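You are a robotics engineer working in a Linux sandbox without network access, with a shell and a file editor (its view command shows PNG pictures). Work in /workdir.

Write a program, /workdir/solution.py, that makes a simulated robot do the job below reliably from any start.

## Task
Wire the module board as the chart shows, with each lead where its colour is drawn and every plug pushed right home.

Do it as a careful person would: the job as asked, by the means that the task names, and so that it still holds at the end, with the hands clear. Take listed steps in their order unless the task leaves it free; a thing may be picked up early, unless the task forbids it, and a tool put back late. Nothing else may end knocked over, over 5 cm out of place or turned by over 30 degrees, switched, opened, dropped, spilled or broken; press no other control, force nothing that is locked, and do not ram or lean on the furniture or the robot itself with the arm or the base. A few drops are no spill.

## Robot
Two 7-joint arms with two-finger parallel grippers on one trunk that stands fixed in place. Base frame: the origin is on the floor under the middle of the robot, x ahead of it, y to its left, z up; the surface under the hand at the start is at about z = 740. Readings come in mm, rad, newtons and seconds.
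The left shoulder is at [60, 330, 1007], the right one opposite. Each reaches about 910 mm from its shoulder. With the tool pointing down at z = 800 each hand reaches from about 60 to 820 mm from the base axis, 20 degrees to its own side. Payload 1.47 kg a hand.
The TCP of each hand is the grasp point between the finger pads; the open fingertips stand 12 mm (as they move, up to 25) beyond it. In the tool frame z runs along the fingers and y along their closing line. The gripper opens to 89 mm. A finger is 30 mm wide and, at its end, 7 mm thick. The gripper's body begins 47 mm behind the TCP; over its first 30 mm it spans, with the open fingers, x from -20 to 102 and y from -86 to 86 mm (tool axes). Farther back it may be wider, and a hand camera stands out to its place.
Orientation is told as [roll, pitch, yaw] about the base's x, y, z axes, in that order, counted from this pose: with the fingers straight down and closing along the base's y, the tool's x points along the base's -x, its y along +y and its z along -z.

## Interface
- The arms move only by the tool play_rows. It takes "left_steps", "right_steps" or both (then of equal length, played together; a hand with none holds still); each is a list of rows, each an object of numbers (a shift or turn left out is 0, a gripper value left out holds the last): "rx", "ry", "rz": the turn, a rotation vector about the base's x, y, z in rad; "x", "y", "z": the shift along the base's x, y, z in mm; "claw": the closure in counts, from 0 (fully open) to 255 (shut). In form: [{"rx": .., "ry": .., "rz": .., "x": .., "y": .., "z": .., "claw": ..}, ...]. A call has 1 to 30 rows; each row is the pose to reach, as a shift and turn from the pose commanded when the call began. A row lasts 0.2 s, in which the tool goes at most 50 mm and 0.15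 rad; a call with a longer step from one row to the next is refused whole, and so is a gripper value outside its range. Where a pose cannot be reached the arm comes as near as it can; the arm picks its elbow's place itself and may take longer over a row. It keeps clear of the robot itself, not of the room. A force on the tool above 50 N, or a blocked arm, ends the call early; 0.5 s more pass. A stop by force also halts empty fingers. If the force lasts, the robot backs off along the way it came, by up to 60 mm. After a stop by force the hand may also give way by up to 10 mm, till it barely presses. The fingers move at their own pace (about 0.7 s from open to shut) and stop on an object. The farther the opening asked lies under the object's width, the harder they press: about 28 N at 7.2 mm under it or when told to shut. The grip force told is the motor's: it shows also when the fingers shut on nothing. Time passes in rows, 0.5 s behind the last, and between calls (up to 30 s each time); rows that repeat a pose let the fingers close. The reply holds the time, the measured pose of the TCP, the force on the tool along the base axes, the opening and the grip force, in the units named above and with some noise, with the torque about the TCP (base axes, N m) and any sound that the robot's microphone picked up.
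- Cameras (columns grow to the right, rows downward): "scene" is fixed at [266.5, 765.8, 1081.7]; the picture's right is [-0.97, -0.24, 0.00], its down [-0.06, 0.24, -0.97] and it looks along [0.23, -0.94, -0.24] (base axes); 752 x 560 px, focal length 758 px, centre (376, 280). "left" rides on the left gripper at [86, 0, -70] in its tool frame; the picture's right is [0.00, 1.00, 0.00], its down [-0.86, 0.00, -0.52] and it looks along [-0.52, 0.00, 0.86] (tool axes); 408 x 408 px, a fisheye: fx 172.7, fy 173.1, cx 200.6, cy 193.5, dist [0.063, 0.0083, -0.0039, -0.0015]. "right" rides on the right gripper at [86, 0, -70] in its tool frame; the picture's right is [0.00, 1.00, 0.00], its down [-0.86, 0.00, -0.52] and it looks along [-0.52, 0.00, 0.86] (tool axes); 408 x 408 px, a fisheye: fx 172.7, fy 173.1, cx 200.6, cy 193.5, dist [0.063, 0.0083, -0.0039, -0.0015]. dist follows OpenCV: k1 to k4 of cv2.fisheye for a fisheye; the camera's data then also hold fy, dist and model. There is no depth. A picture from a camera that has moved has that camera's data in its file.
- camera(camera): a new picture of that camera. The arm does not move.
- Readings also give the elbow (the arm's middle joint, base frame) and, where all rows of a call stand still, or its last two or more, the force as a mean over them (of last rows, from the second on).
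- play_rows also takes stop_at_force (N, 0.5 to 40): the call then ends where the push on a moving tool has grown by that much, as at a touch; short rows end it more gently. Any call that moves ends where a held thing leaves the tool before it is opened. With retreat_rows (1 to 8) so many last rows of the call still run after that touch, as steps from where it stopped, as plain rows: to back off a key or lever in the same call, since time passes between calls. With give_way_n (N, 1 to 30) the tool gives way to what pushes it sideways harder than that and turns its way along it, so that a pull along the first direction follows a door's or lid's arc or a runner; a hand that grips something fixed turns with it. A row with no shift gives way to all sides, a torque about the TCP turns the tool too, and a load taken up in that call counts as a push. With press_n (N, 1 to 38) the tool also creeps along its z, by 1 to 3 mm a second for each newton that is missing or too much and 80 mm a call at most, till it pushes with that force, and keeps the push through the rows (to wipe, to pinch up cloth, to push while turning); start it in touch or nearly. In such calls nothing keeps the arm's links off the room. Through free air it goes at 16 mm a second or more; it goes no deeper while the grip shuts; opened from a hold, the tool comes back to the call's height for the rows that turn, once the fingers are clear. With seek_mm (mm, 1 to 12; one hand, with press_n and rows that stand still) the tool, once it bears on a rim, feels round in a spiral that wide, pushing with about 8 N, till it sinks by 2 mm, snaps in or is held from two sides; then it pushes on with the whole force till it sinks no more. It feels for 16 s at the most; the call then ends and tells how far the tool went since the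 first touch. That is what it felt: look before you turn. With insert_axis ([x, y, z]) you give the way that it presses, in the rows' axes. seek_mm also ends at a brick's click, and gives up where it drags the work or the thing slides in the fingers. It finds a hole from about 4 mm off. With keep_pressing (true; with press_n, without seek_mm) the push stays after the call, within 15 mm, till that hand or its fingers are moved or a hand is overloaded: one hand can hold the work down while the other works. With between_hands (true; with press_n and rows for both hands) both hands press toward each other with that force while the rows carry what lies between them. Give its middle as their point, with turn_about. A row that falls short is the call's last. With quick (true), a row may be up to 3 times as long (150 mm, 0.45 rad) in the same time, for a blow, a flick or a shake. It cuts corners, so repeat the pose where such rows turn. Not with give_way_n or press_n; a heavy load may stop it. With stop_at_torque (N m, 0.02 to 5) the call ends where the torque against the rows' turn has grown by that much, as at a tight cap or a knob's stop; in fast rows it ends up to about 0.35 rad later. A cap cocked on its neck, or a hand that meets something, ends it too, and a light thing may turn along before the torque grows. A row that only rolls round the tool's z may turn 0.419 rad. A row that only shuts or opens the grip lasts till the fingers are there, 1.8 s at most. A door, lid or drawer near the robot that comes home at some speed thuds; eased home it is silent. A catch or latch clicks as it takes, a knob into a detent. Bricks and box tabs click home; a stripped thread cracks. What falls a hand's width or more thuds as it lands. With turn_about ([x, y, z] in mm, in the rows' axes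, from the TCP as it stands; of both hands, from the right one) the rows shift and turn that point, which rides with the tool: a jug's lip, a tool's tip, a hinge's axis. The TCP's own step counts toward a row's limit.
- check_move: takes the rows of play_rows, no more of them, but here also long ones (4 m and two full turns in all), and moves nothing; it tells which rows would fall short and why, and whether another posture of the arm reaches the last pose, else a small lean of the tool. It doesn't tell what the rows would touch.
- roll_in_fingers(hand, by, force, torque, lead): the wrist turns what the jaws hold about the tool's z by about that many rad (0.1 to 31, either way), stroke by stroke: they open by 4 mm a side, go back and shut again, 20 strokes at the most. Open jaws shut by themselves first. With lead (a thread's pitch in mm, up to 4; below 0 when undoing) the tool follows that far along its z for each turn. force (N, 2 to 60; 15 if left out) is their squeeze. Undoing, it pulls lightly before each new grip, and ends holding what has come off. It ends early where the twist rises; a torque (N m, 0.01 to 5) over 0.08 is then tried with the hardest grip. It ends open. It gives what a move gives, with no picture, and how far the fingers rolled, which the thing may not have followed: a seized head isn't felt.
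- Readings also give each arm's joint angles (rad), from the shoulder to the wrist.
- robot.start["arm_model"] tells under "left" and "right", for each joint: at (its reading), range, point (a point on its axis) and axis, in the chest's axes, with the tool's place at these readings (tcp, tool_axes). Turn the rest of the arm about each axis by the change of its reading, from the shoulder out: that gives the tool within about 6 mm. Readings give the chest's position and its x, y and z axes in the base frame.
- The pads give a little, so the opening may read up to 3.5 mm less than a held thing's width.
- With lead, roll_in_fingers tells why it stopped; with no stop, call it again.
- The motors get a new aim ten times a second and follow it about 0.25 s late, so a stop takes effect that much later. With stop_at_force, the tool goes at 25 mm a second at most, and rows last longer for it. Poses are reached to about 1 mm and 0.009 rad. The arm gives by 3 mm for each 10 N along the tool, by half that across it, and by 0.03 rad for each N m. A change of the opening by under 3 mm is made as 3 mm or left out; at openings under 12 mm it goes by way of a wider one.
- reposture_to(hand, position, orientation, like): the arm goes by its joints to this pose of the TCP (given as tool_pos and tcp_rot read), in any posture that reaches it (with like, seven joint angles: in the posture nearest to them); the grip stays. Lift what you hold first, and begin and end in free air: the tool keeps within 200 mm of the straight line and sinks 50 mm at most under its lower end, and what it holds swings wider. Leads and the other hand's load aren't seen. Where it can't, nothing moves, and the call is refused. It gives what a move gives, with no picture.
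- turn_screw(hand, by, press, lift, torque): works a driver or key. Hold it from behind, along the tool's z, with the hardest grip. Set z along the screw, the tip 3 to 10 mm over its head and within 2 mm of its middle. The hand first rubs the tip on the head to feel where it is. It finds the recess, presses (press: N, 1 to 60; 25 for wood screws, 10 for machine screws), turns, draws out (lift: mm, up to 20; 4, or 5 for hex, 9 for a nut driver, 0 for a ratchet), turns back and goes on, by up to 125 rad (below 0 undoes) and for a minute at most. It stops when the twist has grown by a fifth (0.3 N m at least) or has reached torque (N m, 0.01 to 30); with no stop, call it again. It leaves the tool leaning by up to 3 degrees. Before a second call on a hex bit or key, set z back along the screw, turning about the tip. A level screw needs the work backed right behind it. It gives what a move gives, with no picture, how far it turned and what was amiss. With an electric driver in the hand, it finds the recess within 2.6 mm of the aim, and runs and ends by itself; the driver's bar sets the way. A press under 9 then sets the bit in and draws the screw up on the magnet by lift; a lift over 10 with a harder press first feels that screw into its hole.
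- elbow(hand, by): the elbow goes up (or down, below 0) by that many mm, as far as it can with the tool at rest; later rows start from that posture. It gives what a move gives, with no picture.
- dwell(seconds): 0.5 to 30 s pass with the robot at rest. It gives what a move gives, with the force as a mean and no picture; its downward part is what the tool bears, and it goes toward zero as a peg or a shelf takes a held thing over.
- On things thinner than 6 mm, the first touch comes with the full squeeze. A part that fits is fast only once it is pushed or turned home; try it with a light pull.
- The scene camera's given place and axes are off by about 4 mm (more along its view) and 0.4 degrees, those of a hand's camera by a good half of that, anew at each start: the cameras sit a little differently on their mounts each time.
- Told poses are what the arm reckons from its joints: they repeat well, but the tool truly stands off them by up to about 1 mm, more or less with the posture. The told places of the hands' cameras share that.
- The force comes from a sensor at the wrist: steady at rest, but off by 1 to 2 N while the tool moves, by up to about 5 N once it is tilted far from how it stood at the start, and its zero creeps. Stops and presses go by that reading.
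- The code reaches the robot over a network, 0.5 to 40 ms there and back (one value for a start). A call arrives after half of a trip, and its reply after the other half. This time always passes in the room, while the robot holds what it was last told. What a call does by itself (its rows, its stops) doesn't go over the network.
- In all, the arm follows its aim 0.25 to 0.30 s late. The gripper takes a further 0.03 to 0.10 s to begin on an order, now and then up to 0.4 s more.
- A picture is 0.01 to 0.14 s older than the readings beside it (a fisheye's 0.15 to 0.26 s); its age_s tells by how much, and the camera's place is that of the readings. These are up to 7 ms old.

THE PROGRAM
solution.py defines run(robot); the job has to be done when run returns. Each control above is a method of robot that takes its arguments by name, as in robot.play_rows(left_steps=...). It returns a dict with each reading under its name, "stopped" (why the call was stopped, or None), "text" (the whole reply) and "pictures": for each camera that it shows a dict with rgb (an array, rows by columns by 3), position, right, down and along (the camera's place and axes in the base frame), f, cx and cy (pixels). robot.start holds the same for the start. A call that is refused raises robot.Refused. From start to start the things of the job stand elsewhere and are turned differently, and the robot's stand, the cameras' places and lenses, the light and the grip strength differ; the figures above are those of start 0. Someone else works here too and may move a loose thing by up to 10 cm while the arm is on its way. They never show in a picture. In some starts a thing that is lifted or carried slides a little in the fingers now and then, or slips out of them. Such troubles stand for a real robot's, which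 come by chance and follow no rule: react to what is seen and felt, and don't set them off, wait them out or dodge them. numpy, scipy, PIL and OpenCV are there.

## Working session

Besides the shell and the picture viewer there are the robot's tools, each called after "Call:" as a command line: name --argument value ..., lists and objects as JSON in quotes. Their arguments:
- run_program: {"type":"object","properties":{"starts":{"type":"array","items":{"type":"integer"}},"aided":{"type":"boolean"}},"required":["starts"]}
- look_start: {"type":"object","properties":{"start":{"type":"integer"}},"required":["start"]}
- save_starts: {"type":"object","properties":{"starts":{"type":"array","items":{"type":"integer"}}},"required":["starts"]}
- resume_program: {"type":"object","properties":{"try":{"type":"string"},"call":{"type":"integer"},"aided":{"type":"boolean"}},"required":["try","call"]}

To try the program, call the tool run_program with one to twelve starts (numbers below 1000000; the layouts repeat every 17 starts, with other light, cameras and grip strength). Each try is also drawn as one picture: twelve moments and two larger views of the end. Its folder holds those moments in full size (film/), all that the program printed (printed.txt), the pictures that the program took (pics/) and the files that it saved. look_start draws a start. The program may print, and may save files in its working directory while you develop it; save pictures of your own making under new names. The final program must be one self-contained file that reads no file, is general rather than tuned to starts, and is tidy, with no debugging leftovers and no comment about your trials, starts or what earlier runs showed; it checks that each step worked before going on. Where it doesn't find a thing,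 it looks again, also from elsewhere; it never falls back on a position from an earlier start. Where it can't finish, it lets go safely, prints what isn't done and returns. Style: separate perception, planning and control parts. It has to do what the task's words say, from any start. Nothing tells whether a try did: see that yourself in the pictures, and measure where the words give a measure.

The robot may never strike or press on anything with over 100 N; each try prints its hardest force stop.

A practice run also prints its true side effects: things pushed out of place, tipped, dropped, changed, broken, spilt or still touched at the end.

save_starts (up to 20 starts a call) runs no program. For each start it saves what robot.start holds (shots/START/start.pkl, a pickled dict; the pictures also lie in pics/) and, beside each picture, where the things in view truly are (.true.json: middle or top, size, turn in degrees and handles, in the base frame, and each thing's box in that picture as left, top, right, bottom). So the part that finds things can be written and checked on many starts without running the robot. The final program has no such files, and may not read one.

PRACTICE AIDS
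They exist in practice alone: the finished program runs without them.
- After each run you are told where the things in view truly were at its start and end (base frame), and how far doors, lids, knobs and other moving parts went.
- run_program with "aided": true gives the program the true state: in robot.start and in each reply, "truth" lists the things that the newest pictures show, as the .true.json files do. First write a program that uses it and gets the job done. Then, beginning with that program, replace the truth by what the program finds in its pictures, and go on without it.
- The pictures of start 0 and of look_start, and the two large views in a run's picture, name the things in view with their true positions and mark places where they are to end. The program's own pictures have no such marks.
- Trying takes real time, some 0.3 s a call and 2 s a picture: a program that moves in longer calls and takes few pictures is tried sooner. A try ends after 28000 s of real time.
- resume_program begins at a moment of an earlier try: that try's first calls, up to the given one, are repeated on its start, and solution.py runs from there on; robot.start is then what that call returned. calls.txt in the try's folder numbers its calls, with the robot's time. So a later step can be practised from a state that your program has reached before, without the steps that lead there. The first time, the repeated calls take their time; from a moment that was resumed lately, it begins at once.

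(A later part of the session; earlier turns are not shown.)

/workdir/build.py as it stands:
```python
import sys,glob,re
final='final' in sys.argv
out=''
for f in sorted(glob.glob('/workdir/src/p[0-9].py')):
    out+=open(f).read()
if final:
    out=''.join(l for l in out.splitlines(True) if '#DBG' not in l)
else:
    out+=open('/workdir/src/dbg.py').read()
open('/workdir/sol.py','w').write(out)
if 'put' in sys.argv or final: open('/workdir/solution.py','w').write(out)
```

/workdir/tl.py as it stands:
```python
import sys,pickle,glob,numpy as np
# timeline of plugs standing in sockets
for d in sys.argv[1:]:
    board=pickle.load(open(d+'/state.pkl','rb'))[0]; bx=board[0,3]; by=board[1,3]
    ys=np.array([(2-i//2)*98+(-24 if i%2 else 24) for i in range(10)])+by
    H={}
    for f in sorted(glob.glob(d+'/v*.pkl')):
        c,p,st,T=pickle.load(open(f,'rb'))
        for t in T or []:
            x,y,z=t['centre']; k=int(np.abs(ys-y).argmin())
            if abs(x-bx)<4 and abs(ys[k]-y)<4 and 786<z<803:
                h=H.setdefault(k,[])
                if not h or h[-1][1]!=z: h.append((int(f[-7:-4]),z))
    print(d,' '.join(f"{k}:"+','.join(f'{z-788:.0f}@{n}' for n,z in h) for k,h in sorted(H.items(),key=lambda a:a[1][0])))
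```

View /workdir/v/m.png

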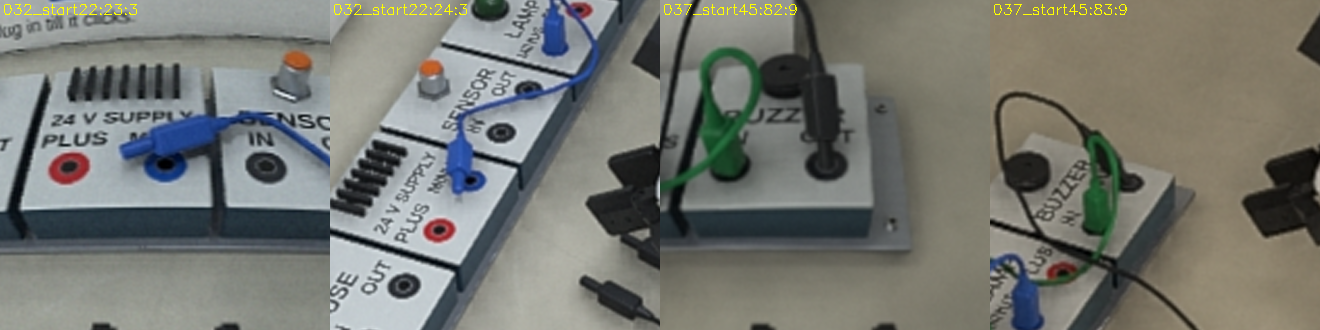

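```bash
cd /workdir && python3 build.py final && python3 lint.py && awk 'length($0)>100{print NR": "$0}' solution.py; python3 build.py put && rm -rf old/src_039 && cp -r src old/src_039; df -h /workdir | tail -1
```

```text
unused top ['run']
/dev/vda        252G  6.9G   75G   9% /
```

Call:
run_program --starts '[50,53,46,52,55,57,58,59,60,61,62,63]' --aided true

```text
start 50: the program ran to its end; ended at 1234 s after 808 calls; force stops 0; side effects: none; picture: runs/039_start50/film.png
truly, at the start (base frame, mm): red lead middle [407.0, 269.0, 743.0]; red plug middle [507.0, 295.0, 747.0], turned -88.0 degrees; red plug middle [508.0, 249.0, 747.0], turned -88.0 degrees; yellow lead middle [417.0, -66.0, 757.0]; yellow plug middle [514.0, -37.0, 748.0], turned -161.0 degrees; yellow plug middle [516.0, -68.0, 747.0], turned -22.0 degrees; green lead middle [468.0, -166.0, 743.0]; green plug middle [568.0, -146.0, 747.0], turned -92.0 degrees; green plug middle [567.0, -192.0, 747.0], turned -92.0 degrees; black lead middle [463.0, 116.0, 743.0]; black plug middle [544.0, 179.0, 747.0], turned -65.0 degrees; black plug middle [563.0, 138.0, 747.0], turned -65.0 degrees; blue lead middle [415.0, 19.0, 743.0]; blue plug middle [505.0, 76.0, 747.0], turned -66.0 degrees; blue plug middle [512.0, 32.0, 747.0], turned -67.0 degrees
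truly, at the end (base frame, mm): red lead middle [710.0, 214.0, 817.0]; red plug middle [652.0, 172.0, 788.0], turned 75.0 degrees; red plug middle [652.0, 270.0, 788.0], turned 75.0 degrees; yellow lead middle [701.0, 143.0, 837.0]; yellow plug middle [652.0, 74.0, 788.0], turned 90.0 degrees; yellow plug middle [652.0, 222.0, 788.0], turned 16.0 degrees; green lead middle [680.0, -47.0, 870.0]; green plug middle [652.0, -122.0, 788.0], turned 91.0 degrees; green plug middle [652.0, 26.0, 788.0], turned 91.0 degrees; black lead middle [685.0, -127.0, 876.0]; black plug middle [652.0, -170.0, 788.0], turned 76.0 degrees; black plug middle [652.0, -72.0, 788.0], turned 76.0 degrees; blue lead middle [634.0, 73.0, 825.0]; blue plug middle [652.0, 124.0, 788.0], turned 91.0 degrees; blue plug middle [652.0, -24.0, 789.0], turned 93.0 degrees; spacer pillar middle [447.0, 575.0, 762.0], turned -90.0 degrees
Setback with the yellow lead: the plug did not stay in its socket.
Setback with the yellow lead: the plug is not between the fingers.
Setback with the yellow lead: the plug is not between the fingers.
The board is wired, with every plug home.

start 53: the program ran to its end; ended at 1195 s after 751 calls; force stops 0; side effects: none; picture: runs/039_start53/film.png
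truly, at the start (base frame, mm): red lead middle [382.0, 270.0, 743.0]; red plug middle [485.0, 275.0, 747.0], turned -100.0 degrees; red plug middle [477.0, 230.0, 747.0], turned -100.0 degrees; yellow lead middle [361.0, -34.0, 743.0]; yellow plug middle [462.0, -11.0, 747.0], turned -91.0 degrees; yellow plug middle [462.0, -57.0, 747.0], turned -90.0 degrees; green lead middle [332.0, -157.0, 743.0]; green plug middle [427.0, -119.0, 747.0], turned -81.0 degrees; green plug middle [434.0, -164.0, 747.0], turned -81.0 degrees; black lead middle [370.0, 178.0, 743.0]; black plug middle [472.0, 181.0, 747.0], turned -101.0 degrees; black plug middle [463.0, 136.0, 747.0], turned -101.0 degrees; blue lead middle [406.0, 13.0, 744.0]; blue plug middle [480.0, 84.0, 747.0], turned -59.0 degrees; blue plug middle [504.0, 44.0, 747.0], turned -60.0 degrees
truly, at the end (base frame, mm): red lead middle [648.0, 213.0, 815.0]; red plug middle [602.0, 270.0, 788.0], turned -148.0 degrees; red plug middle [602.0, 172.0, 788.0], turned 106.0 degrees; yellow lead middle [650.0, 135.0, 837.0]; yellow plug middle [602.0, 74.0, 788.0], turned -76.0 degrees; yellow plug middle [602.0, 222.0, 788.0], turned 90.0 degrees; green lead middle [643.0, -48.0, 861.0]; green plug middle [602.0, -122.0, 788.0], turned 120.0 degrees; green plug middle [602.0, 26.0, 788.0], turned 1.0 degrees; black lead middle [619.0, -129.0, 878.0]; black plug middle [602.0, -72.0, 788.0], turned 91.0 degrees; black plug middle [602.0, -170.0, 788.0], turned -14.0 degrees; blue lead middle [597.0, 27.0, 814.0]; blue plug middle [602.0, 124.0, 788.0], turned 88.0 degrees; blue plug middle [602.0, -24.0, 788.0], turned 91.0 degrees; spacer pillar middle [397.0, 575.0, 762.0], turned -90.0 degrees
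Setback with the yellow lead: the plug did not find its socket.
The board is wired, with every plug home.

start 46: the program ran to its end; ended at 2068 s after 1207 calls; force stops 0; side effects: none; picture: runs/039_start46/film.png
truly, at the start (base frame, mm): red lead middle [382.0, 250.0, 743.0]; red plug middle [485.0, 264.0, 747.0], turned -95.0 degrees; red plug middle [480.0, 218.0, 747.0], turned -95.0 degrees; yellow lead middle [377.0, -121.0, 743.0]; yellow plug middle [476.0, -89.0, 747.0], turned -85.0 degrees; yellow plug middle [480.0, -135.0, 747.0], turned -85.0 degrees; green lead middle [351.0, -239.0, 743.0]; green plug middle [440.0, -188.0, 747.0], turned -73.0 degrees; green plug middle [453.0, -232.0, 747.0], turned -73.0 degrees; black lead middle [359.0, 38.0, 744.0]; black plug middle [431.0, 111.0, 747.0], turned -59.0 degrees; black plug middle [455.0, 72.0, 747.0], turned -58.0 degrees; blue lead middle [393.0, 8.0, 744.0]; blue plug middle [501.0, -3.0, 747.0], turned -107.0 degrees; blue plug middle [474.0, -47.0, 747.0], turned -107.0 degrees
truly, at the end (base frame, mm): red lead middle [635.0, 167.0, 877.0]; red plug middle [602.0, 122.0, 788.0], turned 104.0 degrees; red plug middle [602.0, 220.0, 788.0], turned 76.0 degrees; yellow lead middle [641.0, 83.0, 824.0]; yellow plug middle [602.0, 24.0, 788.0], turned 88.0 degrees; yellow plug middle [602.0, 172.0, 788.0], turned 16.0 degrees; green lead middle [645.0, -97.0, 847.0]; green plug middle [602.0, -24.0, 788.0], turned 73.0 degrees; green plug middle [602.0, -172.0, 789.0], turned 0.0 degrees; black lead middle [587.0, -160.0, 804.0]; black plug middle [602.0, -221.0, 788.0], turned -124.0 degrees; black plug middle [602.0, -122.0, 788.0], turned 92.0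 degrees; blue lead middle [632.0, 34.0, 829.0]; blue plug middle [602.0, 74.0, 788.0], turned -104.0 degrees; blue plug middle [603.0, -74.0, 789.0], turned 122.0 degrees; spacer pillar middle [397.0, 525.0, 762.0], turned -90.0 degrees
Setback with the yellow lead: the cord or the arm is held back.
Setback with the black lead: the plug is not between the fingers.
Setback with the black lead: the plug did not stay in its socket.
Setback with the red lead: the plug is held back.
Setback with the green lead: the plug is held back.
The board is wired, with every plug home.

start 52: the program ran to its end; ended at 1119 s after 709 calls; force stops 0; side effects: none; picture: runs/039_start52/film.png
truly, at the start (base frame, mm): red lead middle [400.0, 339.0, 743.0]; red plug middle [503.0, 342.0, 747.0], turned -101.0 degrees; red plug middle [494.0, 297.0, 747.0], turned -101.0 degrees; yellow lead middle [456.0, 50.0, 743.0]; yellow plug middle [557.0, 31.0, 747.0], turned -110.0 degrees; yellow plug middle [540.0, -11.0, 747.0], turned -114.0 degrees; green lead middle [407.0, -72.0, 743.0]; green plug middle [509.0, -66.0, 747.0], turned -100.0 degrees; green plug middle [501.0, -112.0, 747.0], turned -100.0 degrees; black lead middle [443.0, 190.0, 743.0]; black plug middle [540.0, 225.0, 747.0], turned -83.0 degrees; black plug middle [545.0, 179.0, 747.0], turned -84.0 degrees; blue lead middle [426.0, 148.0, 745.0]; blue plug middle [531.0, 131.0, 747.0], turned -106.0 degrees; blue plug middle [509.0, 98.0, 747.0], turned -108.0 degrees
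truly, at the end (base frame, mm): red lead middle [703.0, 259.0, 851.0]; red plug middle [652.0, 222.0, 788.0], turned 90.0 degrees; red plug middle [652.0, 320.0, 788.0], turned 75.0 degrees; yellow lead middle [701.0, 198.0, 852.0]; yellow plug middle [652.0, 124.0, 788.0], turned 90.0 degrees; yellow plug middle [652.0, 272.0, 788.0], turned 105.0 degrees; green lead middle [698.0, 3.0, 857.0]; green plug middle [652.0, -72.0, 788.0], turned 90.0 degrees; green plug middle [652.0, 76.0, 788.0], turned 89.0 degrees; black lead middle [666.0, -59.0, 817.0]; black plug middle [652.0, -120.0, 788.0], turned -166.0 degrees; black plug middle [652.0, -22.0, 788.0], turned 90.0 degrees; blue lead middle [699.0, 91.0, 840.0]; blue plug middle [652.0, 174.0, 788.0], turned -75.0 degrees; blue plug middle [652.0, 26.0, 788.0], turned 104.0 degrees; spacer pillar middle [447.0, 625.0, 762.0], turned -90.0 degrees
Setback with the blue lead: the plug did not find its socket.
The board is wired, with every plug home.

start 55: the program ran to its end; ended at 1062 s after 689 calls; force stops 0; side effects: none; picture: runs/039_start55/film.png
truly, at the start (base frame, mm): red lead middle [377.0, 221.0, 743.0]; red plug middle [468.0, 271.0, 747.0], turned -74.0 degrees; red plug middle [480.0, 227.0, 747.0], turned -74.0 degrees; yellow lead middle [455.0, -105.0, 743.0]; yellow plug middle [533.0, -38.0, 747.0], turned -63.0 degrees; yellow plug middle [555.0, -79.0, 747.0], turned -63.0 degrees; green lead middle [374.0, -147.0, 744.0]; green plug middle [469.0, -106.0, 747.0], turned -80.0 degrees; green plug middle [477.0, -151.0, 747.0], turned -79.0 degrees; black lead middle [429.0, 194.0, 744.0]; black plug middle [530.0, 176.0, 747.0], turned -113.0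 degrees; black plug middle [512.0, 134.0, 747.0], turned -113.0 degrees; blue lead middle [462.0, 30.0, 743.0]; blue plug middle [560.0, 60.0, 747.0], turned -86.0 degrees; blue plug middle [563.0, 14.0, 747.0], turned -86.0 degrees
truly, at the end (base frame, mm): red lead middle [657.0, 192.0, 819.0]; red plug middle [652.0, 270.0, 788.0], turned 166.0 degrees; red plug middle [652.0, 172.0, 788.0], turned 91.0 degrees; yellow lead middle [662.0, 132.0, 829.0]; yellow plug middle [652.0, 74.0, 788.0], turned 91.0 degrees; yellow plug middle [652.0, 222.0, 788.0], turned 91.0 degrees; green lead middle [659.0, -33.0, 817.0]; green plug middle [652.0, 26.0, 788.0], turned 2.0 degrees; green plug middle [652.0, -122.0, 788.0], turned 1.0 degrees; black lead middle [668.0, -116.0, 875.0]; black plug middle [652.0, -170.0, 788.0], turned -178.0 degrees; black plug middle [652.0, -72.0, 788.0], turned 122.0 degrees; blue lead middle [651.0, 27.0, 811.0]; blue plug middle [652.0, 124.0, 788.0], turned -180.0 degrees; blue plug middle [652.0, -24.0, 788.0], turned 92.0 degrees; spacer pillar middle [447.0, 575.0, 762.0], turned -90.0 degrees
Setback with the red lead: the plug is not between the fingers.
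The board is wired, with every plug home.

start 57: the program ran to its end; ended at 1208 s after 771 calls; force stops 0; side effects: none; picture: runs/039_start57/film.png
truly, at the start (base frame, mm): red lead middle [371.0, 322.0, 743.0]; red plug middle [474.0, 331.0, 747.0], turned -98.0 degrees; red plug middle [467.0, 285.0, 747.0], turned -98.0 degrees; yellow lead middle [384.0, -25.0, 745.0]; yellow plug middle [480.0, 20.0, 747.0], turned -77.0 degrees; yellow plug middle [484.0, -25.0, 747.0], turned -76.0 degrees; green lead middle [401.0, -92.0, 744.0]; green plug middle [501.0, -112.0, 747.0], turned -114.0 degrees; green plug middle [484.0, -155.0, 747.0], turned -116.0 degrees; black lead middle [378.0, 212.0, 743.0]; black plug middle [481.0, 214.0, 747.0], turned -102.0 degrees; black plug middle [472.0, 169.0, 747.0], turned -102.0 degrees; blue lead middle [409.0, 73.0, 743.0]; blue plug middle [501.0, 120.0, 747.0], turned -76.0 degrees; blue plug middle [512.0, 76.0, 747.0], turned -76.0 degrees; spacer pillar middle [397.0, 625.0, 762.0], turned -90.0 degrees
truly, at the end (base frame, mm): red lead middle [603.0, 262.0, 884.0]; red plug middle [602.0, 320.0, 788.0], turned 61.0 degrees; red plug middle [602.0, 222.0, 788.0], turned -76.0 degrees; yellow lead middle [609.0, 187.0, 818.0]; yellow plug middle [602.0, 124.0, 788.0], turned 106.0 degrees; yellow plug middle [602.0, 272.0, 788.0], turned 30.0 degrees; green lead middle [595.0, 3.0, 802.0]; green plug middle [602.0, -72.0, 788.0], turned 75.0 degrees; green plug middle [602.0, 76.0, 789.0], turned 104.0 degrees; black lead middle [635.0, -74.0, 865.0]; black plug middle [602.0, -22.0, 788.0], turned 106.0 degrees; black plug middle [602.0, -120.0, 788.0], turned 91.0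 degrees; blue lead middle [604.0, 80.0, 808.0]; blue plug middle [602.0, 174.0, 788.0], turned 179.0 degrees; blue plug middle [602.0, 26.0, 788.0], turned 90.0 degrees; spacer pillar middle [397.0, 625.0, 762.0], turned -90.0 degrees
Setback with the red lead: no way to the plug.
The board is wired, with every plug home.

start 58: the program ran to its end; ended at 888 s after 580 calls; force stops 0; side effects: none; picture: runs/039_start58/film.png
truly, at the start (base frame, mm): red lead middle [518.0, 297.0, 743.0]; red plug middle [620.0, 312.0, 747.0], turned -95.0 degrees; red plug middle [617.0, 266.0, 747.0], turned -95.0 degrees; yellow lead middle [460.0, -5.0, 743.0]; yellow plug middle [562.0, 10.0, 747.0], turned -95.0 degrees; yellow plug middle [559.0, -36.0, 747.0], turned -95.0 degrees; green lead middle [512.0, -167.0, 743.0]; green plug middle [598.0, -111.0, 747.0], turned -70.0 degrees; green plug middle [614.0, -154.0, 747.0], turned -70.0 degrees; black lead middle [471.0, 234.0, 743.0]; black plug middle [573.0, 226.0, 747.0], turned -108.0 degrees; black plug middle [559.0, 182.0, 747.0], turned -108.0 degrees; blue lead middle [482.0, 128.0, 743.0]; blue plug middle [584.0, 115.0, 747.0], turned -110.0 degrees; blue plug middle [568.0, 72.0, 747.0], turned -110.0 degrees
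truly, at the end (base frame, mm): red lead middle [739.0, 276.0, 874.0]; red plug middle [702.0, 222.0, 788.0], turned 105.0 degrees; red plug middle [702.0, 320.0, 788.0], turned 91.0 degrees; yellow lead middle [717.0, 197.0, 868.0]; yellow plug middle [702.0, 272.0, 788.0], turned 75.0 degrees; yellow plug middle [702.0, 124.0, 788.0], turned 90.0 degrees; green lead middle [713.0, 1.0, 863.0]; green plug middle [702.0, 76.0, 788.0], turned 176.0 degrees; green plug middle [702.0, -72.0, 788.0], turned 74.0 degrees; black lead middle [708.0, -38.0, 829.0]; black plug middle [702.0, -22.0, 788.0], turned 91.0 degrees; black plug middle [702.0, -120.0, 788.0], turned 0.0 degrees; blue lead middle [728.0, 100.0, 860.0]; blue plug middle [702.0, 174.0, 788.0], turned 90.0 degrees; blue plug middle [702.0, 26.0, 788.0], turned 91.0 degrees
The board is wired, with every plug home.

start 59: the program ran to its end; ended at 926 s after 626 calls; force stops 0; side effects: none; picture: runs/039_start59/film.png
truly, at the start (base frame, mm): red lead middle [447.0, 304.0, 743.0]; red plug middle [543.0, 341.0, 747.0], turned -82.0 degrees; red plug middle [549.0, 295.0, 747.0], turned -82.0 degrees; yellow lead middle [403.0, 31.0, 757.0]; yellow plug middle [504.0, 18.0, 747.0], turned -165.0 degrees; yellow plug middle [491.0, -13.0, 748.0], turned -28.0 degrees; green lead middle [435.0, -85.0, 743.0]; green plug middle [537.0, -92.0, 747.0], turned -105.0 degrees; green plug middle [525.0, -135.0, 747.0], turned -107.0 degrees; black lead middle [422.0, 234.0, 743.0]; black plug middle [523.0, 255.0, 747.0], turned -91.0 degrees; black plug middle [521.0, 209.0, 747.0], turned -91.0 degrees; blue lead middle [432.0, 98.0, 743.0]; blue plug middle [529.0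, 133.0, 747.0], turned -83.0 degrees; blue plug middle [535.0, 87.0, 747.0], turned -83.0 degrees; spacer pillar middle [447.0, 625.0, 762.0], turned -90.0 degrees
truly, at the end (base frame, mm): red lead middle [706.0, 274.0, 850.0]; red plug middle [652.0, 222.0, 788.0], turned 179.0 degrees; red plug middle [652.0, 320.0, 788.0], turned 90.0 degrees; yellow lead middle [652.0, 186.0, 832.0]; yellow plug middle [652.0, 124.0, 788.0], turned 90.0 degrees; yellow plug middle [652.0, 272.0, 788.0], turned -1.0 degrees; green lead middle [690.0, 3.0, 867.0]; green plug middle [652.0, -72.0, 788.0], turned 89.0 degrees; green plug middle [652.0, 76.0, 788.0], turned 88.0 degrees; black lead middle [665.0, -60.0, 813.0]; black plug middle [652.0, -120.0, 788.0], turned -59.0 degrees; black plug middle [652.0, -22.0, 788.0], turned 90.0 degrees; blue lead middle [671.0, 99.0, 866.0]; blue plug middle [652.0, 174.0, 788.0], turned 90.0 degrees; blue plug middle [652.0, 26.0, 788.0], turned 90.0 degrees
The board is wired, with every plug home.

start 60: the program ran to its end; ended at 864 s after 583 calls; force stops 0; side effects: none; picture: runs/039_start60/film.png
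truly, at the start (base frame, mm): red lead middle [473.0, 228.0, 743.0]; red plug middle [573.0, 202.0, 747.0], turned -117.0 degrees; red plug middle [552.0, 162.0, 747.0], turned -117.0 degrees; yellow lead middle [474.0, -139.0, 743.0]; yellow plug middle [576.0, -122.0, 747.0], turned -93.0 degrees; yellow plug middle [573.0, -168.0, 747.0], turned -93.0 degrees; green lead middle [401.0, -268.0, 743.0]; green plug middle [493.0, -222.0, 747.0], turned -76.0 degrees; green plug middle [503.0, -267.0, 747.0], turned -76.0 degrees; black lead middle [425.0, 67.0, 743.0]; black plug middle [520.0, 108.0, 747.0], turned -80.0 degrees; black plug middle [528.0, 62.0, 747.0], turned -80.0 degrees; blue lead middle [427.0, -6.0, 743.0]; blue plug middle [529.0, -17.0, 747.0], turned -109.0 degrees; blue plug middle [514.0, -60.0, 747.0], turned -109.0 degrees
truly, at the end (base frame, mm): red lead middle [700.0, 121.0, 850.0]; red plug middle [652.0, 170.0, 788.0], turned 165.0 degrees; red plug middle [652.0, 72.0, 788.0], turned 106.0 degrees; yellow lead middle [691.0, 48.0, 867.0]; yellow plug middle [652.0, -26.0, 788.0], turned 90.0 degrees; yellow plug middle [652.0, 122.0, 788.0], turned 90.0 degrees; green lead middle [641.0, -168.0, 812.0]; green plug middle [652.0, -74.0, 788.0], turned 162.0 degrees; green plug middle [652.0, -222.0, 788.0], turned 90.0 degrees; black lead middle [702.0, -209.0, 852.0]; black plug middle [652.0, -270.0, 788.0], turned 90.0 degrees; black plug middle [652.0, -172.0, 788.0], turned 90.0 degrees; blue lead middle [675.0, -51.0, 861.0]; blue plug middle [652.0, 24.0, 788.0], turned 89.0 degrees; blue plug middle [652.0, -124.0, 788.0], turned 89.0 degrees; spacer pillar middle [447.0, 475.0, 762.0], turned -90.0 degrees
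The board is wired, with every plug home.

start 61: the program ran to its end; ended at 977 s after 643 calls; force stops 0; side effects: none; picture: runs/039_start61/film.png
truly, at the start (base frame, mm): red lead middle [473.0, 167.0, 743.0]; red plug middle [573.0, 144.0, 747.0], turned -115.0 degrees; red plug middle [554.0, 103.0, 747.0], turned -115.0 degrees; yellow lead middle [476.0, -155.0, 743.0]; yellow plug middle [576.0, -180.0, 747.0], turned -116.0 degrees; yellow plug middle [556.0, -219.0, 747.0], turned -117.0 degrees; green lead middle [456.0, -314.0, 743.0]; green plug middle [557.0, -296.0, 747.0], turned -93.0 degrees; green plug middle [555.0, -342.0, 747.0], turned -93.0 degrees; black lead middle [478.0, -18.0, 743.0]; black plug middle [565.0, 36.0, 747.0], turned -70.0 degrees; black plug middle [581.0, -7.0, 747.0], turned -72.0 degrees; blue lead middle [505.0, -57.0, 745.0]; blue plug middle [613.0, -66.0, 747.0], turned -102.0 degrees; blue plug middle [588.0, -111.0, 747.0], turned -108.0 degrees
truly, at the end (base frame, mm): red lead middle [743.0, 74.0, 870.0]; red plug middle [702.0, 22.0, 788.0], turned 90.0 degrees; red plug middle [702.0, 120.0, 788.0], turned 91.0 degrees; yellow lead middle [710.0, -15.0, 816.0]; yellow plug middle [702.0, -76.0, 788.0], turned 91.0 degrees; yellow plug middle [702.0, 72.0, 788.0], turned 92.0 degrees; green lead middle [737.0, -193.0, 867.0]; green plug middle [702.0, -272.0, 788.0], turned 120.0 degrees; green plug middle [702.0, -124.0, 788.0], turned 91.0 degrees; black lead middle [739.0, -273.0, 873.0]; black plug middle [702.0, -320.0, 788.0], turned 90.0 degrees; black plug middle [702.0, -222.0, 788.0], turned 73.0 degrees; blue lead middle [701.0, -80.0, 813.0]; blue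 plug middle [702.0, -26.0, 788.0], turned 90.0 degrees; blue plug middle [702.0, -174.0, 788.0], turned 2.0 degrees; spacer pillar middle [497.0, 425.0, 762.0], turned -90.0 degrees
The board is wired, with every plug home.

start 62: the program ran to its end; ended at 968 s after 639 calls; force stops 0; side effects: none; picture: runs/039_start62/film.png
truly, at the start (base frame, mm): red lead middle [533.0, 303.0, 743.0]; red plug middle [636.0, 294.0, 747.0], turned -108.0 degrees; red plug middle [622.0, 250.0, 747.0], turned -108.0 degrees; yellow lead middle [521.0, -61.0, 743.0]; yellow plug middle [625.0, -66.0, 747.0], turned -108.0 degrees; yellow plug middle [611.0, -111.0, 747.0], turned -105.0 degrees; green lead middle [471.0, -215.0, 743.0]; green plug middle [558.0, -160.0, 747.0], turned -71.0 degrees; green plug middle [573.0, -203.0, 747.0], turned -71.0 degrees; black lead middle [517.0, 140.0, 743.0]; black plug middle [618.0, 124.0, 747.0], turned -112.0 degrees; black plug middle [601.0, 81.0, 747.0], turned -112.0 degrees; blue lead middle [521.0, 4.0, 743.0]; blue plug middle [619.0, 33.0, 747.0], turned -85.0 degrees; blue plug middle [624.0, -12.0, 747.0], turned -90.0 degrees
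truly, at the end (base frame, mm): red lead middle [749.0, 174.0, 853.0]; red plug middle [702.0, 220.0, 788.0], turned 166.0 degrees; red plug middle [702.0, 122.0, 788.0], turned 106.0 degrees; yellow lead middle [705.0, 75.0, 827.0]; yellow plug middle [702.0, 172.0, 788.0], turned 180.0 degrees; yellow plug middle [702.0, 24.0, 789.0], turned 92.0 degrees; green lead middle [701.0, -120.0, 811.0]; green plug middle [702.0, -172.0, 788.0], turned 59.0 degrees; green plug middle [702.0, -24.0, 788.0], turned -2.0 degrees; black lead middle [715.0, -161.0, 815.0]; black plug middle [702.0, -220.0, 788.0], turned -165.0 degrees; black plug middle [702.0, -122.0, 788.0], turned 104.0 degrees; blue lead middle [700.0, 17.0, 811.0]; blue plug middle [702.0, 74.0, 791.0], turned 91.0 degrees; blue plug middle [702.0, -74.0, 788.0], turned 1.0 degrees; spacer pillar middle [497.0, 525.0, 762.0], turned -90.0 degrees
Setback with the yellow lead: the plug is not between the fingers.
The board is wired, with every plug home.

start 63: the program ran to its end; ended at 1177 s after 741 calls; force stops 0; side effects: none; picture: runs/039_start63/film.png
truly, at the start (base frame, mm): red lead middle [382.0, 250.0, 743.0]; red plug middle [485.0, 264.0, 747.0], turned -95.0 degrees; red plug middle [480.0, 218.0, 747.0], turned -95.0 degrees; yellow lead middle [377.0, -121.0, 743.0]; yellow plug middle [476.0, -89.0, 747.0], turned -85.0 degrees; yellow plug middle [480.0, -135.0, 747.0], turned -85.0 degrees; green lead middle [351.0, -239.0, 743.0]; green plug middle [440.0, -188.0, 747.0], turned -73.0 degrees; green plug middle [453.0, -232.0, 747.0], turned -73.0 degrees; black lead middle [359.0, 38.0, 744.0]; black plug middle [431.0, 111.0, 747.0], turned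 -59.0 degrees; black plug middle [455.0, 72.0, 747.0], turned -58.0 degrees; blue lead middle [393.0, 8.0, 744.0]; blue plug middle [501.0, -3.0, 747.0], turned -107.0 degrees; blue plug middle [474.0, -47.0, 747.0], turned -107.0 degrees; spacer pillar middle [397.0, 525.0, 762.0], turned -90.0 degrees
truly, at the end (base frame, mm): red lead middle [637.0, 167.0, 876.0]; red plug middle [602.0, 122.0, 788.0], turned 105.0 degrees; red plug middle [602.0, 220.0, 788.0], turned 75.0 degrees; yellow lead middle [614.0, 84.0, 811.0]; yellow plug middle [602.0, 24.0, 788.0], turned 89.0 degrees; yellow plug middle [602.0, 172.0, 788.0], turned 15.0 degrees; green lead middle [641.0, -99.0, 849.0]; green plug middle [602.0, -24.0, 788.0], turned -166.0 degrees; green plug middle [602.0, -172.0, 788.0], turned 76.0 degrees; black lead middle [583.0, -152.0, 840.0]; black plug middle [602.0, -220.0, 788.0], turned 166.0 degrees; black plug middle [602.0, -122.0, 788.0], turned 31.0 degrees; blue lead middle [629.0, 8.0, 865.0]; blue plug middle [602.0, 74.0, 788.0], turned -165.0 degrees; blue plug middle [602.0, -74.0, 788.0], turned 120.0 degrees; spacer pillar middle [397.0, 525.0, 762.0], turned -90.0 degrees
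Setback with the green lead: the plug did not find its socket.
Setback with the green lead: the plug is not where it was.
The board is wired, with every plug home.
```

```bash
cd /workdir && ls runs | tail -20 && wc -l src/*.py && python3 tl.py runs/039_start62 | tail -60
```

```text
038_start50
038_start51
038_start52
038_start53
038_start54
038_start55
038_start56
038_start57
039_start46
039_start50
039_start52
039_start53
039_start55
039_start57
039_start58
039_start59
039_start60
039_start61
039_start62
039_start63
    60 src/dbg.py
   171 src/p1.py
   488 src/p2.py
   508 src/p3.py
   232 src/p4.py
   653 src/p5.py
  2112 total
runs/039_start62 3:1@18,3@22 6:0@23 8:0@28 5:0@33 2:0@42 0:0@47 7:0@52 9:0@57 4:1@62 1:0@69
```

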